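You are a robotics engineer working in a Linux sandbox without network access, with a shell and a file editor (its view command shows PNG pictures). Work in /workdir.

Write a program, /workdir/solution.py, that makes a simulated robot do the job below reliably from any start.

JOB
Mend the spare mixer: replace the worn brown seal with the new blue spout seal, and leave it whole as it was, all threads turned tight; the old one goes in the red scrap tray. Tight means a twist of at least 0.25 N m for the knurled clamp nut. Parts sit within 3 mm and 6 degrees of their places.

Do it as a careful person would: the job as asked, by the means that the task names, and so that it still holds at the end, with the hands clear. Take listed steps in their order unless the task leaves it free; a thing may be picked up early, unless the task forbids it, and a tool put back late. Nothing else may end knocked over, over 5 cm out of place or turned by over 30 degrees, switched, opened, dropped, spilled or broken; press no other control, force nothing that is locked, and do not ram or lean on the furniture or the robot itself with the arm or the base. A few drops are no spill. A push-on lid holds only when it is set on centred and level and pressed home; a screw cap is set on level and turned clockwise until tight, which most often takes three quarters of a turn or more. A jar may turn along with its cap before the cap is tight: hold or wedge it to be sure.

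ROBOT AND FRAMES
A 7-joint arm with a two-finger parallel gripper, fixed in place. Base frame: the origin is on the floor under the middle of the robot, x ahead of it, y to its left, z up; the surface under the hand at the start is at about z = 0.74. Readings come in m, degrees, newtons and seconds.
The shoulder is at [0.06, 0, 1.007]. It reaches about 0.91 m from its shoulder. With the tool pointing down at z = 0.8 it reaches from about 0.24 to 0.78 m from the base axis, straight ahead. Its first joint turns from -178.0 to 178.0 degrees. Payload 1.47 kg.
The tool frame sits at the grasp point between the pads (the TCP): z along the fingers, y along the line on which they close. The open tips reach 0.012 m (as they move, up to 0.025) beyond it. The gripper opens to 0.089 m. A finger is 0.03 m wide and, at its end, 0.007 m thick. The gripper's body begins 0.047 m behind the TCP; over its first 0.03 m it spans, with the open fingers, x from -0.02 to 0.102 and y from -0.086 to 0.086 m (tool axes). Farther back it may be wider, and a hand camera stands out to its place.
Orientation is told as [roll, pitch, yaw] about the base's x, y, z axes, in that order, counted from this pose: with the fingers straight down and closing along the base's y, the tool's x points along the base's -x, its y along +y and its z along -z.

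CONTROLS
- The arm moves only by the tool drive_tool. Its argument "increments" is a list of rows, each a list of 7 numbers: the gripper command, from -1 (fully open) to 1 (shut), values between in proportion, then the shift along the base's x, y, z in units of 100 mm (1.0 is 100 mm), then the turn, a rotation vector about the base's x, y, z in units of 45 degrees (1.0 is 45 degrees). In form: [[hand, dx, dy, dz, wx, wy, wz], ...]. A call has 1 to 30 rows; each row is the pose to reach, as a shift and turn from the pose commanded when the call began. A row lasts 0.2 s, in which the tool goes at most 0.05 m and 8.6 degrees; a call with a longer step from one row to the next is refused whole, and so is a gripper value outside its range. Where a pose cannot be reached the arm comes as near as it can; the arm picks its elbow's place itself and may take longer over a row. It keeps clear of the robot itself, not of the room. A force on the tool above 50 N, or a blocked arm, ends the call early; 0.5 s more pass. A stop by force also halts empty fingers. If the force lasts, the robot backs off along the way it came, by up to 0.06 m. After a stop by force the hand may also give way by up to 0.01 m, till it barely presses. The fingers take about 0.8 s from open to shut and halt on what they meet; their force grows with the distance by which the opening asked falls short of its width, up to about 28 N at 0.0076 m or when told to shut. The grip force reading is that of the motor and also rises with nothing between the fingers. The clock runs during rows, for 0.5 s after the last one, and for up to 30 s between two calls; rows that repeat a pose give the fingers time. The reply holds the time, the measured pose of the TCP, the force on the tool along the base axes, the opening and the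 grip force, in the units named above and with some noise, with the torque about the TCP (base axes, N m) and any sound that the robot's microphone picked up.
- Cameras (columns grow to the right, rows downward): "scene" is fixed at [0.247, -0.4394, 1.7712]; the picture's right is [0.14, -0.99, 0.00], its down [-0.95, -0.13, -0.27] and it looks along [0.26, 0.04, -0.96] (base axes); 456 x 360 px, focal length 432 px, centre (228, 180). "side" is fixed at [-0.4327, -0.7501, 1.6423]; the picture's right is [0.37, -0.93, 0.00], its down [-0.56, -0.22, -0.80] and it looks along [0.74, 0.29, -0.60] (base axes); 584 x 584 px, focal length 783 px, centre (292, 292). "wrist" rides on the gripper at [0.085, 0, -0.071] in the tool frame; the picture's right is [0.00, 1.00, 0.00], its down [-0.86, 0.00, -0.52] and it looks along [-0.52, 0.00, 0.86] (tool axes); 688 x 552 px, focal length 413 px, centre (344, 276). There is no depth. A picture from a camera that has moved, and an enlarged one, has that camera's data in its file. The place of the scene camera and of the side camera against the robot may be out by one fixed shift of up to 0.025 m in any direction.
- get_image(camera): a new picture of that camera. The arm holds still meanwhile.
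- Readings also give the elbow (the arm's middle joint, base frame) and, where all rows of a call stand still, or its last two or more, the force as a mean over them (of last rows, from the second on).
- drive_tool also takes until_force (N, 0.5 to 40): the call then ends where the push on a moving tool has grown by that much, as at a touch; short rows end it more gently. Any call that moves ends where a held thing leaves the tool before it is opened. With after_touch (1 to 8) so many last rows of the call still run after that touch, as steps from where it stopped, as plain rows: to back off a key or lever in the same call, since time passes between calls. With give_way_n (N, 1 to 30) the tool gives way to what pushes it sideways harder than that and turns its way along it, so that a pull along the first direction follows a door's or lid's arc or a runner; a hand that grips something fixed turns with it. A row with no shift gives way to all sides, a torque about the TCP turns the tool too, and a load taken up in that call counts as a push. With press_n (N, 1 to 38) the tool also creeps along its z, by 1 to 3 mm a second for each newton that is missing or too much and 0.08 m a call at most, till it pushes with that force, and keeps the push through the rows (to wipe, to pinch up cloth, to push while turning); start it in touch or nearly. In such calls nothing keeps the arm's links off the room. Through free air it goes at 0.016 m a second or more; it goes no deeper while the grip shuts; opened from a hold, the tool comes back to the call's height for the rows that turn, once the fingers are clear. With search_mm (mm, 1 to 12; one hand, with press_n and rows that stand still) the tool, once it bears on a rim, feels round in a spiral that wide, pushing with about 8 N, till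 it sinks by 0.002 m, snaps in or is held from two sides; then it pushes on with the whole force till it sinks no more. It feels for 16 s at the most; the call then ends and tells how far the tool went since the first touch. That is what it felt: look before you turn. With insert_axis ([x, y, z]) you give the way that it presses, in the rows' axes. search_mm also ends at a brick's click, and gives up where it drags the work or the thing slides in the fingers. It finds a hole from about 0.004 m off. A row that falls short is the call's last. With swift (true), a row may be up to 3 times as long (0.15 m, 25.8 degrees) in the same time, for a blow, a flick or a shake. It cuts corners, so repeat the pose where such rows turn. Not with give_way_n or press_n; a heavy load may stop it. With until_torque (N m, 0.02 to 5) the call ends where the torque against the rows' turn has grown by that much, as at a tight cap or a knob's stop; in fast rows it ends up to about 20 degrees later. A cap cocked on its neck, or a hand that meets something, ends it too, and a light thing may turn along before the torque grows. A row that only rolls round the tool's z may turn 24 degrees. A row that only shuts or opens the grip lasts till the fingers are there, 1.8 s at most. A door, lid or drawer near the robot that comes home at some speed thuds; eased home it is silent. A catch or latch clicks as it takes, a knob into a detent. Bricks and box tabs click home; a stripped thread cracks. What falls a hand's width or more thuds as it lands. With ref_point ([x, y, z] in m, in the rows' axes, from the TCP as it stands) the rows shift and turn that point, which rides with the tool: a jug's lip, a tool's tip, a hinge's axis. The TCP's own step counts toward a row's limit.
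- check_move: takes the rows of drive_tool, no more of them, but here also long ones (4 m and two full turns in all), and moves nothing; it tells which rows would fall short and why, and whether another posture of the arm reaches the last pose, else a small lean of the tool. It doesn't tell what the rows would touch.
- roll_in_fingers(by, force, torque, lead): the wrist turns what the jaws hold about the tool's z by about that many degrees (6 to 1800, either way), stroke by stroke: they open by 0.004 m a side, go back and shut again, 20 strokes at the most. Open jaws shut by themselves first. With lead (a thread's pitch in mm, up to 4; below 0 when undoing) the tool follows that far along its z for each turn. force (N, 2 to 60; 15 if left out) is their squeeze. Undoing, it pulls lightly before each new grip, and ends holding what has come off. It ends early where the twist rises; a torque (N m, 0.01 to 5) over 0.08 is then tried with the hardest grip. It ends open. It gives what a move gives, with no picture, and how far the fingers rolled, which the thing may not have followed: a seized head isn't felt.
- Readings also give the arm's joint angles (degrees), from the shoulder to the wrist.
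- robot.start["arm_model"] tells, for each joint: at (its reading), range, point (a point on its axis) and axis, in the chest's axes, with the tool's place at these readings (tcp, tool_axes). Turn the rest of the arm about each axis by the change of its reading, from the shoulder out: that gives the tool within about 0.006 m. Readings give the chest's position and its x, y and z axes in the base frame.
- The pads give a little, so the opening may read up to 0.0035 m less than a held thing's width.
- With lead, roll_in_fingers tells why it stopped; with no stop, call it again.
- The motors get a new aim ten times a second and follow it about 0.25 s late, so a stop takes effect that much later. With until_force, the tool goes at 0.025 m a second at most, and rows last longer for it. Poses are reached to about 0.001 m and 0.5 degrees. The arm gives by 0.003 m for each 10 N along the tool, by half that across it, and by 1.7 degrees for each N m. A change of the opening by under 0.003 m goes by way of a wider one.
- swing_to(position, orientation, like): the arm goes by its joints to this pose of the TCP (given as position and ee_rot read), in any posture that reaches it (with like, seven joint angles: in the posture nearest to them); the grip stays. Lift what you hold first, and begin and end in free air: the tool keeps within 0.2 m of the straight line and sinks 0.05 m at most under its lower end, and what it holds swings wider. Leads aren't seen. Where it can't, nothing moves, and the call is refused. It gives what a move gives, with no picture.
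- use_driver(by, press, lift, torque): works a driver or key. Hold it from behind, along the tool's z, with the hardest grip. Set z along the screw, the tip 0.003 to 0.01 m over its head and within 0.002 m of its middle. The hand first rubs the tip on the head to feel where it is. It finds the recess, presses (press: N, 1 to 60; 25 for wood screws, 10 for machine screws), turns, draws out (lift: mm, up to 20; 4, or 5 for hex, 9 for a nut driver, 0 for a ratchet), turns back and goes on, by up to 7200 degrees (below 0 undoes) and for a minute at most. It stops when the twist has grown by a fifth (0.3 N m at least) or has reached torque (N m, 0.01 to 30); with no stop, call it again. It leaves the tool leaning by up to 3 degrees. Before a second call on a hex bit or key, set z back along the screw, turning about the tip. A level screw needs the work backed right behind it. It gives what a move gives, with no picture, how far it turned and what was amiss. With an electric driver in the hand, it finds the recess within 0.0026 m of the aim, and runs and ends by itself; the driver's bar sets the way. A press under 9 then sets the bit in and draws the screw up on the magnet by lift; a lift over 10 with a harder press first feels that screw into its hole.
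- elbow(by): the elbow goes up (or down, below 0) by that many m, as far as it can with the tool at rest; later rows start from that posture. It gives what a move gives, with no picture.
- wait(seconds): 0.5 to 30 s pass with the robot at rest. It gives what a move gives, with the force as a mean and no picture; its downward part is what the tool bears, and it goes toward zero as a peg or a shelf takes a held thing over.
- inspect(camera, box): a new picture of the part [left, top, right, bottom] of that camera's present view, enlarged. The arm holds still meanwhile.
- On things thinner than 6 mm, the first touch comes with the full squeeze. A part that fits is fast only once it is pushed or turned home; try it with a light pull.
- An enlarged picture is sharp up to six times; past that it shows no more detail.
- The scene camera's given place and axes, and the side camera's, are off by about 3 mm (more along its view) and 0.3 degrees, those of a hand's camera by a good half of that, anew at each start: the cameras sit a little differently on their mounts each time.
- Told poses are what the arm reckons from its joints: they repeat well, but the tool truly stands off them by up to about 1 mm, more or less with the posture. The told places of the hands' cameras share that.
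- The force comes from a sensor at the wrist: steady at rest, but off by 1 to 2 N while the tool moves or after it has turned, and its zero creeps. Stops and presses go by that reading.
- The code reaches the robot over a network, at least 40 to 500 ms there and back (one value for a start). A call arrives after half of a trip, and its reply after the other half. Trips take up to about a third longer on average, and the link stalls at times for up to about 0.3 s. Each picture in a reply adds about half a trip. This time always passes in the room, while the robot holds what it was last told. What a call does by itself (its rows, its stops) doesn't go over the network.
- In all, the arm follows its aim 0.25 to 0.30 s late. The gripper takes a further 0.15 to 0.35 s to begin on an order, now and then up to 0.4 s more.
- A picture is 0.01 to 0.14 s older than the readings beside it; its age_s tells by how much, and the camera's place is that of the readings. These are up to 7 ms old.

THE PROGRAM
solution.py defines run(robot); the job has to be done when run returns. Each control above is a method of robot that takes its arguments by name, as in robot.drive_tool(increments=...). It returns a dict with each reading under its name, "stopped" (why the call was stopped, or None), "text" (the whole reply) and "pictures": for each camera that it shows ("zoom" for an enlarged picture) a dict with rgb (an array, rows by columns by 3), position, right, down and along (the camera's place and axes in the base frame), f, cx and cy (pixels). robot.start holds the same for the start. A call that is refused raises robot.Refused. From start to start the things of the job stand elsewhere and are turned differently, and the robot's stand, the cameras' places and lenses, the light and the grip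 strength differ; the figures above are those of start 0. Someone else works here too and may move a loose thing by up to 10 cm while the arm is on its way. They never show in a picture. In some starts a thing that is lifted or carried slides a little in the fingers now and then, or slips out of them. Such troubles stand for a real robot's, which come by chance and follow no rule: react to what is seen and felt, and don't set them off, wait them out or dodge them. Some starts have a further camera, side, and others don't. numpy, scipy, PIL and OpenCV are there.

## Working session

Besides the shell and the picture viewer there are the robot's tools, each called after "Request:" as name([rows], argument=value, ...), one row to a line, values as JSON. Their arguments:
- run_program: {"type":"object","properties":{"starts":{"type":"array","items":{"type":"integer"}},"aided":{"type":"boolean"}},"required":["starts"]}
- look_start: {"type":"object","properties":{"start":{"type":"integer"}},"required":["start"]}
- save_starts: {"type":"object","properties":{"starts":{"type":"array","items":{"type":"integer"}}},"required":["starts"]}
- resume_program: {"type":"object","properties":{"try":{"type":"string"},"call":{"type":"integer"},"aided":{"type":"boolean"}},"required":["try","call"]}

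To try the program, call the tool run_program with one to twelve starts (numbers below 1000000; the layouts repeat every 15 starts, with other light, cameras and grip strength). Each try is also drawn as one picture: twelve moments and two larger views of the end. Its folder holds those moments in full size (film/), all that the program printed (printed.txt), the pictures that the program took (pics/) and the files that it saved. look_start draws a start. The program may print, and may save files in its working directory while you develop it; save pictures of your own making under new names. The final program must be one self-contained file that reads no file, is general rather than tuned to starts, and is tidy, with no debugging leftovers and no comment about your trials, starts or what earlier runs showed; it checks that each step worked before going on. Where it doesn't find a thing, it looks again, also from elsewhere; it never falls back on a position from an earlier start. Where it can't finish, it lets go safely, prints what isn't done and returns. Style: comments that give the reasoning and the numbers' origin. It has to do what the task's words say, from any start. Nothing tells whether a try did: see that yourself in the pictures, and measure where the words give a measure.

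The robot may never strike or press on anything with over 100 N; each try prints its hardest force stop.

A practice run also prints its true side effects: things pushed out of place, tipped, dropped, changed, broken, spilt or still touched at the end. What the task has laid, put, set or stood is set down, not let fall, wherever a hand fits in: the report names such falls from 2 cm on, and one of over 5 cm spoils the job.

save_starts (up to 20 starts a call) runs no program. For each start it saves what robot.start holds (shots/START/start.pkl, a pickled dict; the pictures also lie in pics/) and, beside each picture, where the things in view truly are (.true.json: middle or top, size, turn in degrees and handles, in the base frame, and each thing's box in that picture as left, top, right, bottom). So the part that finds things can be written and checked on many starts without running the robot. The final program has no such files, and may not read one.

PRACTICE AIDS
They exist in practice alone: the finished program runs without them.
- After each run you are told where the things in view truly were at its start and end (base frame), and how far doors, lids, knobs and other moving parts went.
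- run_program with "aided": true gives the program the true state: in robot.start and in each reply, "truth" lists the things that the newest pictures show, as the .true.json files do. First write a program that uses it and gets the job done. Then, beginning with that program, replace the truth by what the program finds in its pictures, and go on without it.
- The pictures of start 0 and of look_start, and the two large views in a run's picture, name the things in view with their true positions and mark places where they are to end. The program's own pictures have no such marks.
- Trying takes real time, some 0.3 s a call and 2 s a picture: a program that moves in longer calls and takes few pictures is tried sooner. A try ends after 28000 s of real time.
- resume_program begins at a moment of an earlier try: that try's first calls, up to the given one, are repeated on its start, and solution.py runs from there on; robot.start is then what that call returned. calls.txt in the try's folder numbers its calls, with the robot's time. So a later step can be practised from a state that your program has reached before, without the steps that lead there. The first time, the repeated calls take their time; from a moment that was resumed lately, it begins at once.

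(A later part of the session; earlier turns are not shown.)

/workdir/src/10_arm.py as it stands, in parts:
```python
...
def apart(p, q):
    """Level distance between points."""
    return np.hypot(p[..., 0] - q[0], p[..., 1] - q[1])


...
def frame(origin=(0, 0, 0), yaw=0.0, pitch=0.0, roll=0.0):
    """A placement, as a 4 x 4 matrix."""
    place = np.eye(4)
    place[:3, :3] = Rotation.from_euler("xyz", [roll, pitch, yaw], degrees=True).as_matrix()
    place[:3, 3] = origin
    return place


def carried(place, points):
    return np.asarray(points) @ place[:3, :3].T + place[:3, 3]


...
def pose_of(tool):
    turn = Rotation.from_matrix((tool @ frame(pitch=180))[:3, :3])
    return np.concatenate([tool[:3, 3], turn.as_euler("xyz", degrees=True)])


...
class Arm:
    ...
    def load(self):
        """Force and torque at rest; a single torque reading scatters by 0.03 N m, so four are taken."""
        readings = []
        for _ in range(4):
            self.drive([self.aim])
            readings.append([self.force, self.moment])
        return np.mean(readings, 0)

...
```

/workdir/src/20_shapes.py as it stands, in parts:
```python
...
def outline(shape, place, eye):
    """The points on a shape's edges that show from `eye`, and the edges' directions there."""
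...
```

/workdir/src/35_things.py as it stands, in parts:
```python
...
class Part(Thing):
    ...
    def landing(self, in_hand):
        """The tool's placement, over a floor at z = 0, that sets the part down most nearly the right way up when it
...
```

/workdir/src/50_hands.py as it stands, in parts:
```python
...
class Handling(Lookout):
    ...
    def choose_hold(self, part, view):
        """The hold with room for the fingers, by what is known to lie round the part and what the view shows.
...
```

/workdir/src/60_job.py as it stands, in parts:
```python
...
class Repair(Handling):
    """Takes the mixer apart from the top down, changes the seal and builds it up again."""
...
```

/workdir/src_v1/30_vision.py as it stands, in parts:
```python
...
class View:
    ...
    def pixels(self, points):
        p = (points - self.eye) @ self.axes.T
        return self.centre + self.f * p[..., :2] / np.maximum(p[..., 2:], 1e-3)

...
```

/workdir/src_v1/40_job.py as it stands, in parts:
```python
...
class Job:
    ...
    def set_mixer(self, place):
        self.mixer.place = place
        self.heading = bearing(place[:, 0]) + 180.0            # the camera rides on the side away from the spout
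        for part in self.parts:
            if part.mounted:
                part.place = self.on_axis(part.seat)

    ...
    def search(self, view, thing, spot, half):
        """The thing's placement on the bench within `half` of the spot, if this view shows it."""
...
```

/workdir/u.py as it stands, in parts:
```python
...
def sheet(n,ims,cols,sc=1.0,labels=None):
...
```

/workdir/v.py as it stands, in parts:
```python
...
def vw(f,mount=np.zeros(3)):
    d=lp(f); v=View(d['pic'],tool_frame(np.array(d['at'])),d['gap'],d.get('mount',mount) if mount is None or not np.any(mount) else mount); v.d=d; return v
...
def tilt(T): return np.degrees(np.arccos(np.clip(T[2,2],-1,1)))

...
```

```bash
        self.stem = None                           # the cartridge's placement once the nut is tight

    # ------------------------------------------------------------ taking parts

    def pick(self, part):
        arm, hold, self.plain = self.arm, part.hold, True
        if not part.mounted:
            view = self.find(part)
        height = part.place[2, 3] - TABLE
        threaded = height > 0.06 and apart(part.place[:3, 3], self.mixer.place[:3, 3]) < 0.025
        if threaded and height < part.entry - 0.003:           # the mixer holds it level and on its axis
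            height = part.seat if height < part.seat + 0.0025 else height
            part.place = frame(self.on_axis(height)[:3, 3], bearing(part.place[:, 0]))
            goal = self.facing(part, part.place, hold)
        else:
            hold, self.plain = self.choose_hold(part, view)
            goal = pose_of(part.place @ hold)
        tall = np.ptp(carried(part.place, part.hull[part.hull[:, 0] < 0.1])[:, 2])
        self.reach_for(part, goal, max(tall, (STEM_TOP - height) * threaded) + 0.008, floor=not threaded)
        if part is self.nut and threaded and height < part.entry - 0.003:
            self.unscrew()
        self.close_on(part, hold)
        if not threaded:
            self.lift(shifted(arm.aim, UP * 0.02))
        elif tilt(part.place) < 3:
            self.lift(shifted(arm.aim, UP * (STEM_TOP + 0.012 - height)))
        else:                                      # askew, it could hook the loose cartridge: level it first
            level = righting(part.place[:3, 2]) @ part.place
            level[:3, 3] = self.on_axis(height + 0.0005 * tilt(part.place))[:3, 3]
            self.lift(pose_of(level @ hold), shifted(pose_of(level @ hold), UP * (STEM_TOP + 0.012 - height)))

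    # ------------------------------------------------------------ the nut

    def stroke(self, by, **stops):
        """Take a new grip on the nut and turn it, following the thread; True if stopped. A stroke of up to
        270 degrees, half to either side of the last joint's middle, keeps off that joint's stops."""
        arm = self.arm
        arm.grip(self.nut.width + 0.010)
        arm.spin(outward(arm.aim) + 180 - by / 2 - unwound(arm.aim)[5], 23)
        arm.grip(self.nut.width - SQUEEZE)
        self.check_grip(self.nut)
        arm.ease()
        stopped = arm.spin(by, 15, PITCH * by / 360, **stops)
        arm.ease()
        return stopped

    def unscrew(self):
        """Half a turn more than the thread has, then a light pull to see that the nut is free."""
        turns = THREAD_TURNS + 0.5 - (self.nut.place[2, 3] - TABLE - self.nut.seat) / PITCH
        for strokes in range(1, 13):
            self.stroke(270)
            if 0.75 * strokes > turns - 0.1 and not self.arm.feel(UP * 0.006, 8.0):
                return
        raise Trouble("it does not come off its thread")

    def tighten(self):
        """Turn the nut in short strokes till the wrist feels the twist; a weak grip settles for less."""
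        arm = self.arm
        tight = any("torque asked" in arm.roll(by=400, torque=twist, lead=1000 * PITCH)
                    for twist in (TWIST, TWIST, TWIST, 0.33, 0.33))
        arm.move(shifted(arm.aim, UP * 0.05))
        if not tight:
            raise Trouble("the clamp nut did not get tight")

    def screw_home(self):
        """Long strokes till just short of the seat; the last part with the twist watched."""
        nut, self.held = self.nut, None
        nut.place = self.on_axis(nut.seat + PITCH * THREAD_TURNS)
        self.arm.grip(nut.width + 0.010)
        self.arm.move(self.facing(nut, nut.place, nut.hold))
        any(self.stroke(-270, until_torque=0.2) for _ in range(5))
        self.tighten()

    # ------------------------------------------------------------ putting parts on

    def post_in(self, view):
        """The mixer's placement by the top of its post."""
        post, score = fit(view, POST, self.mixer.place, freedom([1.5, 1.5, 1], [0, 0, 0]),
                          cover=placed(CARTRIDGE, self.mixer.place))
        return frame(at_height(post[:3, 3], TABLE), self.heading + 180) if score > SEEN else self.mixer.place

    def sight_post(self):
        """With the post bare, fix its axis from the posture in which the parts go back on."""
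        self.over_mixer(0.195)
        self.set_mixer(self.post_in(self.look(self.on_axis(POST_TOP)[:3, 3], 0.035)))

    def sight_stem(self):
        """The cartridge has play in the post and turns a little with the nut: see where its square stem ended."""
        self.over_mixer(0.195)
        view = self.look(self.on_axis(STEM_TOP - 0.008)[:3, 3], 0.025)
        stem, score = fit(view, CARTRIDGE[1:], self.mixer.place, freedom([0.7, 0.7, 0], [0, 0, 3]))
        self.stem = stem if score > SEEN else self.mixer.place

    def lower(self, part, goal, depth):
        """Feel the held part down to `goal`; over the last `depth` it has about half a millimetre of play.
        Where it bears on the rim, the torque tells on which side, and it has to go that way. True if it got there."""
        arm, hanging = self.arm, self.arm.load()
        push = 12.0 if part in (self.dome, self.handle) else 6.0               # these two snap on at about 5 N
        stages = [(depth + 0.003, 3.0, 0.003), (depth - 0.004, 2.5, 0.0007), (-0.001 * push, push, 0.002)]
        for _ in range(4):
            for height, force, step in stages:
                way = goal[2] + height - arm.aim[2]
                if way < 0 and arm.feel(UP * way, force, step):
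                    break
            left = arm.at[2] - goal[2]
            if left < min(0.005 if part.lean else 0.003, depth - 0.003):       # a seal is held 3 mm up the pads
                return True
            arm.drive([shifted(arm.aim, -UP * 0.001)])
            force, torque = arm.load() - hanging
            torque -= np.cross(tool_frame(arm.at)[:3, :3] @ self.in_hand[:3, 3], force)
            side = toward(bearing(torque) + 90) * (left > depth - 0.003)
            back = shifted(arm.aim, UP * 0.004)
            arm.move(back, shifted(back, 0.0007 * side + 0.00015 * at_height(force, 0)), rest=1)
        return False

    def put_on(self, part):
        """Lower the held part over the stem and the post, upright and on the axis, till it is at its seat."""
        arm = self.arm
        height = part.seat + PITCH * THREAD_TURNS * (part is self.nut)
        above = STEM_TOP + 0.012 - height
        seat = self.stem @ frame(UP * height) if part is self.handle else self.on_axis(height)
        self.go(shifted(self.carrying(seat), UP * (above + 0.012)))
        for _ in range(3):
            self.check_grip(part)
            view = self.look_in_hand()
            if not view or angle_between(self.carrying(seat), self.facing(part, seat, part.hold)) > 12:
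                raise Trouble("it sits askew in the fingers")
            if part.lean:                          # the arm's error changes with its posture: see the post anew
                seat = self.post_in(view) @ frame(UP * height)
            goal = self.carrying(seat)
            arm.move(shifted(goal, UP * above), rest=1)
            if self.lower(part, goal, part.entry - height):
                break
            self.lift(raised_to(arm.aim, goal[2] + above + 0.005))
        else:
            raise Trouble("it does not go down to its seat")
        self.check_grip(part)
        part.lost_at = seat[:3, 3]                 # until it has been seen on its seat
        if part is self.nut:
            self.screw_home()
        else:
            self.let_go(above)
        self.check_seat(part)
        part.mounted, part.place, part.lost_at = True, self.on_axis(part.seat), None

    def seen_on_seat(self, part, turn=0.0):
        """How the part sits, counted from its seat."""
        self.over_mixer(0.22, turn)
        seat = self.on_axis(part.seat)
        free = freedom([1, 1, 3], [2, 2, 3 * (not part.round)])
        place, score = fit(self.look(), part.shape, seat, free, cover=self.built(part))
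        if score < SEEN:
            raise Trouble(f"the {part.name} is not to be seen on its seat")
        return np.linalg.inv(seat) @ place

    def check_seat(self, part):
        """Within the 3 mm and 6 degrees that the job allows."""
        off = self.seen_on_seat(part, 0 if part.round else 180)
        if np.linalg.norm(off[:3, 3]) > 0.003 or tilt(off) > 6 or abs(bearing(off[:, 0])) > 6:
            raise Trouble(f"the {part.name} does not sit right")

    def straighten_spout(self):
        """The nut drags the spout round a little. Closing the fingers on its tube swivels it back; since that could
        ease the nut, its twist is tried again."""
        if abs(bearing(self.seen_on_seat(self.spout, 180)[:, 0])) > 1.2:       # 1.5 mm at the spout's middle
            self.reach_for(self.spout, pose(carried(self.spout.place, [0.11, 0, 0.057]), self.heading), 0.04, False)
            self.arm.grip(self.spout.width - SQUEEZE)
            self.arm.grip(self.spout.width + PLAY)
            self.reach_for(self.nut, self.facing(self.nut, self.nut.place, self.nut.hold), 0.055, False)
            self.tighten()

    # ------------------------------------------------------------ the old seal

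    def scrap(self, part):
        self.find(self.tray)
        self.set_down(lambda lying: frame(at_height(self.tray.place[:3, 3], TABLE + 0.004)) @ lying)
        part.lost_at = self.tray.middle()          # until it has been seen in the tray
        view = self.find(self.tray)
        place, _ = best_of(self.search(view, part, self.tray.middle(), 0.04))
        if place is None or np.abs(local(self.tray.place, part.points(place))).max() > 0.055:
            raise Trouble("it is not in the tray")
        part.place, part.lost_at = place, None

    # ------------------------------------------------------------ the whole

    def recover(self, part, trouble):
        """Get the hand free after a failed step. A part that it still holds will be laid down and gripped anew."""
        arm, self.plain = self.arm, False
        with contextlib.suppress(Trouble):         # a slip may be told only now
            arm.drive([arm.aim] * 3)
        if self.held and self.gripping(part):
            foot = (tool_frame(arm.aim) @ self.in_hand)[:3, 3]
            threaded = apart(foot, self.mixer.place[:3, 3]) < 0.025
            with contextlib.suppress(Trouble):
                self.lift(shifted(arm.aim, UP * max(0.01, (TABLE + STEM_TOP + 0.015 - foot[2]) * threaded)))
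                return
        if self.held or part.mounted:
            self.held, part.mounted, part.lost_at = None, False, arm.at[:3]
        if part.lost_at is not None:
            part.place = None
        arm.grip(max(part.width + PLAY, arm.gap))
        arm.move(shifted(arm.aim, way_out(arm.aim) * 0.03), step=0.01)
        arm.move(raised_to(arm.aim, max(arm.aim[2], TABLE + 0.24)))
        if isinstance(trouble, OutOfReach):        # high over the bench there is room to untangle the arm
            arm.swing(pose([0.06, 0, 1.1] + 0.42 * toward(outward(arm.at)), outward(arm.at)))

    def transfer(self, part, put):
        """Pick the part up and put it somewhere. After a slip it is found again; from an odd hold it is first laid
        down, each time nearer the right way up."""
        for _ in range(14):
            try:
                if not self.held:
                    self.pick(part)
                if self.plain:
                    return put(part)
                self.park(part)
            except self.troubles as trouble:
                print(f"{part.name}: {trouble}")
                with contextlib.suppress(*self.troubles):
                    self.recover(part, trouble)
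        raise Trouble("it failed time after time")

    def prepare(self):
        """Nothing is taken apart unless the new seal, the tray and room for the parts are there."""
        self.find_mixer()
        for thing in (self.new, self.tray):
            if thing.place is None:
                self.find(thing)
        self.survey_bench()

    def withdraw(self):
        """End with the hand empty and well above everything."""
        arm = self.arm
        with contextlib.suppress(*self.troubles):
            if self.held:
                self.park(self.held)
        with contextlib.suppress(*self.troubles):
            if self.held:                          # no berth to be had: set it down on whatever is below
                arm.feel(UP * (TABLE - arm.aim[2]), 3.0)
                self.let_go(0.04)
            arm.move(raised_to(arm.aim, max(arm.aim[2], TABLE + 0.30)))

    def run(self):
        def moving(part, verb, put):
            return f"{verb} the {part.name}", lambda: self.transfer(part, put)

        steps = [("find the mixer, the blue seal and the tray", self.prepare),
                 *[moving(part, "take off", self.park) for part in self.parts[:5]],
                 ("measure the post", self.sight_post),
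                 moving(self.old, "scrap", self.scrap),
                 *[moving(part, "fit", self.put_on) for part in (self.new, self.spout, self.ring, self.nut)],
                 ("straighten the spout", self.straighten_spout),
                 ("measure the stem", self.sight_stem),
                 *[moving(part, "fit", self.put_on) for part in (self.dome, self.handle)]]
        for i, (name, step) in enumerate(steps):
            try:
                step()
            except self.troubles as trouble:
                print(f"Could not {name}: {trouble}. Not done: {', '.join(name for name, _ in steps[i:])}.")
                break
        else:
            print("The mixer is whole again with the blue seal; the brown one is in the tray.")
        self.withdraw()


def run(robot):
    Repair(robot).run()
E
sed -i "s#A,S,V,J=.*#A,S,V,T,L,H,J=['src/'+x+'.py' for x in '10_arm 20_shapes 30_vision 35_things 40_look 50_hands 60_job'.split()]#" ed.py
python3 - <<'E'
from ed import *
D='src/devrun.py'
s=open(D).read().replace('Job','Repair'); open(D,'w').write(s)
span(D,"    hook('search'","    if 'devsetup'","""    hook('search',lambda s,th,r:err(th,best_of(r)[0])+' all '+' '.join('%.0f:%.2f'%(tilt(p),c) for p,c in r[:5]));hook('look_in_hand',inh);hook('seen_on_seat',lambda s,th,r:r1(r[:3,3]*1000)+' '+err(th,s.on_axis(th.seat)@r))
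    hook('look_aslant',lambda s,th,r:err(th,r[0])+' best %.2f'%r[1]);hook('seek_on_mixer');hook('lower',lambda s,th,r:r)
    hook('choose_hold',lambda s,th,r:'plain %s tool %s miss %.0f'%(r[1],r1(pose_of(th.place@r[0])[3:]),th.landing(np.linalg.inv(r[0]))[1]))
    hook('set_down',lambda s,th,r:'tool %s uv %s miss %.0f'%(r1(s.arm.at[3:]),r1(local(s.mixer.place,s.arm.at[:3])[:2]*100),th.landing(s.in_hand)[1]))
""")
sub(D,"places={p.name:(p.place,p.mounted) for p in s.parts}","places={p.name:(p.place,p.mounted,p.lost_at) for p in s.parts+[s.tray]}","if name=='transfer': robot.say('=====',th.name,a[1].__name__)","if name=='transfer': robot.say('=====',th.name,a[1].__name__); robot.job=s; robot.phase=a[1].__name__")
E
sh mk.sh; wc -l src/[0-9]*.py | tail -1
```

```text
 1355 total
```

```bash
cd /workdir && cat > fake.py <<'E'
from v import *
class FR:
    Refused=KeyError
    start=pickle.load(open('shots/2/start.pkl','rb'))
def job(d=None):
    j=Repair(FR()); j.arm.reaches=lambda *a:True
    if d is None: j.set_mixer(frame([0.67,0.12,0.74],-90)); return j
    j.set_mixer(d['mixer']); j.white=d['white']; j.mount=d['mount']
    for p in j.parts+[j.tray]:
        x=d['places'].get(p.name,(None,False)); p.place,p.mounted=x[:2]; p.lost_at=x[2] if len(x)>2 else None
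    return j
E
cat > t_plan.py <<'E'
from fake import *
j=job()
class NV:
    def busy(s,p): return np.zeros(p.shape[:-1],bool)
for p in j.parts[:5]+j.parts[6:]:
    for f in p.falls:
        o=[]
        for yaw in (0,70,180):
            p.place=frame([0.5,0.0,0.74],yaw)@f; t=time.time()
            try:
                h,pl=j.choose_hold(p,NV()); T,m=p.landing(np.linalg.inv(h))
                o.append('%s %s>%s miss %.0f tilt %.0f'%('P' if pl else 'o',np.round(pose_of(p.place@h)[3:]).astype(int),np.round(pose_of(T)[3:5]).astype(int),m,tilt(T@np.linalg.inv(h))))
            except Trouble as e: o.append(str(e))
        print(p.name[:6],round(tilt(f)),' | '.join(o),'%.1fs'%(time.time()-t))
    p.place=None
E
python3 t_plan.py; cat > t_fall.py <<'E'
from fake import *
ims=[]
for f in sorted(glob.glob('runs/021*/p*_far-*.pkl')+glob.glob('runs/021*/p*_near-*.pkl')):
    v=vw(f); j=job(v.d); k=f.split('-')[-1][:-4]; p=[p for p in j.parts if p.name.startswith(k)][0]
    n={'handle':'mixer handle','dome':'dome cover'}.get(k)
    if not n: continue
    t=v.d['T'][n]; p.lost_at=np.zeros(3); t0=time.time()
    spot=v.eye+v.axes[2]*(0.74-v.eye[2])/v.axes[2][2]
    r=j.search(v,p,spot,0.24 if 'far' in f else 0.12)
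    print(f[9:],t['tilt'],' '.join('%.0f:%.2f(%.0f)'%(tilt(q),c,1000*apart(carried(q,[0.033*(k=='handle'),0,0.015]),t['centre'])) for q,c in r[:7]),'%.0fs'%(time.time()-t0))
E
python3 t_fall.py
```

```text
handle 0 o [   0    0 -150]>[0 0] miss 0 tilt 0 | P [ 0  0 70]>[0 0] miss 0 tilt 0 | P [  0   0 180]>[0 0] miss 0 tilt 0 0.4s
handle 90 o [-22   0  90]>[26 50] miss 40 tilt 40 | o [ -7 -15 162]>[ 0 55] miss 38 tilt 20 | o [ -7 -15 -88]>[ 0 55] miss 38 tilt 20 0.6s
handle 90 o [ 22   0 -90]>[-26  50] miss 40 tilt 40 | o [-30  41 139]>[  0 -25] miss 23 tilt 20 | o [  7 -15  88]>[ 0 55] miss 38 tilt 20 0.4s
handle 174 o [  0  51 180]>[  0 -55] miss 80 tilt 80 | o [  -6   49 -160]>[  0 -55] miss 80 tilt 80 | o [  5 -26  43]>[ 0 55] miss 95 tilt 95 0.9s
dome c 0 P [  0   0 -90]>[0 0] miss 0 tilt 0 | P [  0   0 -95]>[0 0] miss 0 tilt 0 | P [  0   0 -90]>[0 0] miss 0 tilt 0 0.4s
dome c 90 o [  0 -15 180]>[ 0 55] miss 20 tilt 20 | o [   0  -15 -110]>[ 0 55] miss 20 tilt 20 | o [  0  45 180]>[  0 -35] miss 10 tilt 10 0.9s
dome c 180 o [   0   45 -180]>[  0 -40] miss 95 tilt 95 | o [  0  45 175]>[  0 -40] miss 95 tilt 95 | o [  0  45 180]>[  0 -40] miss 95 tilt 95 1.3s
dome c 25 P [-25   0 -90]>[0 0] miss 0 tilt 0 | P [ -7 -24 -94]>[0 0] miss 0 tilt 0 | P [ 25   0 -90]>[0 0] miss 0 tilt 0 0.8s
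dome c 155 o [ -8 -36 171]>[ 0 55] miss 65 tilt 65 | o [   8  -36 -101]>[ 0 55] miss 65 tilt 65 | o [  0  50 180]>[  0 -40] miss 65 tilt 65 1.0s
clamp  0 P [  0   0 -90]>[0 0] miss 0 tilt 0 | P [  0   0 -95]>[0 0] miss 0 tilt 0 | P [  0   0 -90]>[0 0] miss 0 tilt 0 0.4s
clamp  90 o [  0 -15 180]>[ 0 55] miss 20 tilt 20 | o [   0  -15 -110]>[ 0 55] miss 20 tilt 20 | o [  0  45 180]>[  0 -35] miss 10 tilt 10 0.7s
clamp  180 o [   0   45 -180]>[  0 -40] miss 95 tilt 95 | o [  0  45 175]>[  0 -40] miss 95 tilt 95 | o [  0  45 180]>[  0 -40] miss 95 tilt 95 1.6s
clamp  25 P [-25   0 -90]>[0 0] miss 0 tilt 0 | P [ -7 -24 -94]>[0 0] miss 0 tilt 0 | P [ 25   0 -90]>[0 0] miss 0 tilt 0 0.8s
clamp  155 o [ -8 -36 171]>[ 0 55] miss 65 tilt 65 | o [   8  -36 -101]>[ 0 55] miss 65 tilt 65 | o [  0  50 180]>[  0 -40] miss 65 tilt 65 0.9s
slide  0 P [  0   0 -90]>[0 0] miss 0 tilt 0 | P [  0   0 -95]>[0 0] miss 0 tilt 0 | P [  0   0 -90]>[0 0] miss 0 tilt 0 0.4s
slide  20 P [-20   0 -90]>[0 0] miss 0 tilt 0 | P [ -5 -19 -94]>[0 0] miss 0 tilt 0 | P [ 20   0 -90]>[0 0] miss 0 tilt 0 0.6s
slide  40 P [-23  34 -37]>[0 0] miss 0 tilt 0 | P [-12  38  51]>[0 0] miss 0 tilt 0 | P [  23   34 -143]>[0 0] miss 0 tilt 0 0.6s
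slide  60 o [  0   0 180]>[ 0 55] miss 5 tilt 5 | o [   0    0 -110]>[ 0 55] miss 5 tilt 5 | o [  0  30 180]>[  0 -30] miss 0 tilt 0 0.7s
slide  90 o [  0 -15 180]>[ 0 55] miss 22 tilt 20 | o [   0  -15 -110]>[ 0 55] miss 22 tilt 20 | o [  0  45 180]>[  0 -35] miss 10 tilt 10 0.6s
spout 10 o [  0   6 180]>[0 6] miss 0 tilt 10 | P [ 0 10 70]>[ 0 10] miss 0 tilt 10 | P [  0  10 180]>[ 0 10] miss 0 tilt 10 1.0s
spout 90 o [-29  -5 164]>[50  0] miss 11 tilt 19 | o [29  5 54]>[-50   0] miss 11 tilt 19 | o [ 29   5 164]>[-50   0] miss 11 tilt 19 0.6s
spout 90 o [  29    8 -157]>[-50   8] miss 13 tilt 21 | o [ 29  -5 -94]>[-50   0] miss 11 tilt 19 | o [ -29    5 -164]>[50  0] miss 11 tilt 19 0.7s
spout 172 o [-35  30 156]>[ 43 -39] miss 78 tilt 87 | o [ 44   2 -99]>[-50  -8] miss 85 tilt 88 | o [  19   37 -171]>[-26 -50] miss 87 tilt 77 0.7s
blue s 0 P [  0  45 180]>[ 0 45] miss 2 tilt 0 | P [  0  45 175]>[ 0 45] miss 2 tilt 0 | P [  0  45 180]>[ 0 45] miss 2 tilt 0 0.4s
blue s 20 P [  0  25 180]>[ 0 45] miss 2 tilt 0 | P [  16   30 -145]>[ 0 45] miss 2 tilt 0 | P [ 16  30 -35]>[ 0 45] miss 2 tilt 0 0.4s
blue s 40 P [  0   5 180]>[ 0 45] miss 2 tilt 0 | P [  19    9 -131]>[ 0 45] miss 2 tilt 0 | P [ 28  13 -31]>[ 0 45] miss 2 tilt 0 0.5s
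blue s 60 P [  0 -15 180]>[ 0 45] miss 2 tilt 0 | P [   0  -15 -110]>[ 0 45] miss 2 tilt 0 | o [  0  30 180]>[  0 -30] miss 0 tilt 0 0.5s
blue s 90 o [  0 -15 180]>[ 0 55] miss 22 tilt 20 | o [   0  -15 -110]>[ 0 55] miss 22 tilt 20 | o [  0  45 180]>[  0 -35] miss 10 tilt 10 0.6s
start0/p020_far-handle.pkl 174 171:0.58(135) 172:0.57(124) 171:0.56(158) 172:0.55(152) 175:0.53(129) 2:0.52(1) 5:0.47(152) 7s
start0/p022_near-handle.pkl 174 172:0.63(158) 172:0.60(140) 170:0.57(135) 4:0.56(149) 3:0.54(138) 3:0.53(128) 172:0.53(158) 4s
start0/p036_far-dome.pkl 0 90:0.68(99) 0:0.66(3) 81:0.65(379) 4:0.48(4) 150:0.47(5) 21:0.44(2) 177:0.42(0) 3s
start0/p038_near-dome.pkl 0 2:0.71(1) 90:0.57(118) 175:0.48(1) 7:0.47(1) 20:0.47(3) 18:0.44(3) 153:0.43(6) 2s
start3/p020_far-handle.pkl 90 175:0.62(157) 172:0.60(175) 172:0.58(176) 172:0.58(171) 174:0.54(126) 2:0.46(151) 5:0.44(145) 6s
start3/p022_near-handle.pkl 90 90:0.42(4) 4s
start5/p020_far-handle.pkl 0 168:0.75(149) 168:0.64(146) 167:0.64(142) 168:0.60(126) 169:0.58(109) 1:0.52(144) 9:0.52(148) 7s
start5/p022_near-handle.pkl 0 2:0.58(2) 173:0.54(147) 172:0.53(146) 173:0.52(135) 172:0.51(146) 173:0.50(124) 3:0.49(146) 5s
start5/p036_far-dome.pkl 180 90:0.67(239) 90:0.67(227) 90:0.60(252) 179:0.57(2) 24:0.51(2) 90:0.48(277) 90:0.46(234) 3s
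start5/p038_near-dome.pkl 180 90:0.60(159) 176:0.57(2) 90:0.53(170) 26:0.52(1) 157:0.50(5) 22:0.50(1) 1:0.48(1) 3ssrc/50_hands.py:90: UserWarning: Gimbal lock detected. Setting third angle to zero since it is not possible to uniquely determine all angles.
  costs = np.array([cost(*h) for h in holds])
```

```bash
cd /workdir && cat > t_fall.py <<'E'
from fake import *
ims=[]
def over(v,shape,fits,cols=((255,0,255),(0,255,0),(0,255,255))):
    im=np.clip(v.rgb*1.3,0,255).astype(np.uint8)
    for (T,_),c in zip(fits,cols):
        for q in v.pixels(outline(shape,T,v.eye)[0]): cv2.circle(im,tuple(np.rint(q*16).astype(int).tolist()),10,c,-1,cv2.LINE_AA,4)
    return im
if __name__=='__main__':
  for f in ['0/p020_far-handle','0/p022_near-handle','3/p022_near-handle','0/p036_far-dome','5/p036_far-dome','5/p038_near-dome']:
    f='runs/021_start'+f+'.pkl'
    v=vw(f); j=job(v.d); k=f.split('-')[-1][:-4]; p=[p for p in j.parts if p.name.startswith(k)][0]
    p.lost_at=np.zeros(3)
    spot=v.eye+v.axes[2]*(0.74-v.eye[2])/v.axes[2][2]
    ims.append(over(v,p.shape,j.search(v,p,spot,0.24 if 'far' in f else 0.12)))
  sheet('a.png',ims,3,0.9)
E
python3 t_fall.py
```

```text
(no output)
```

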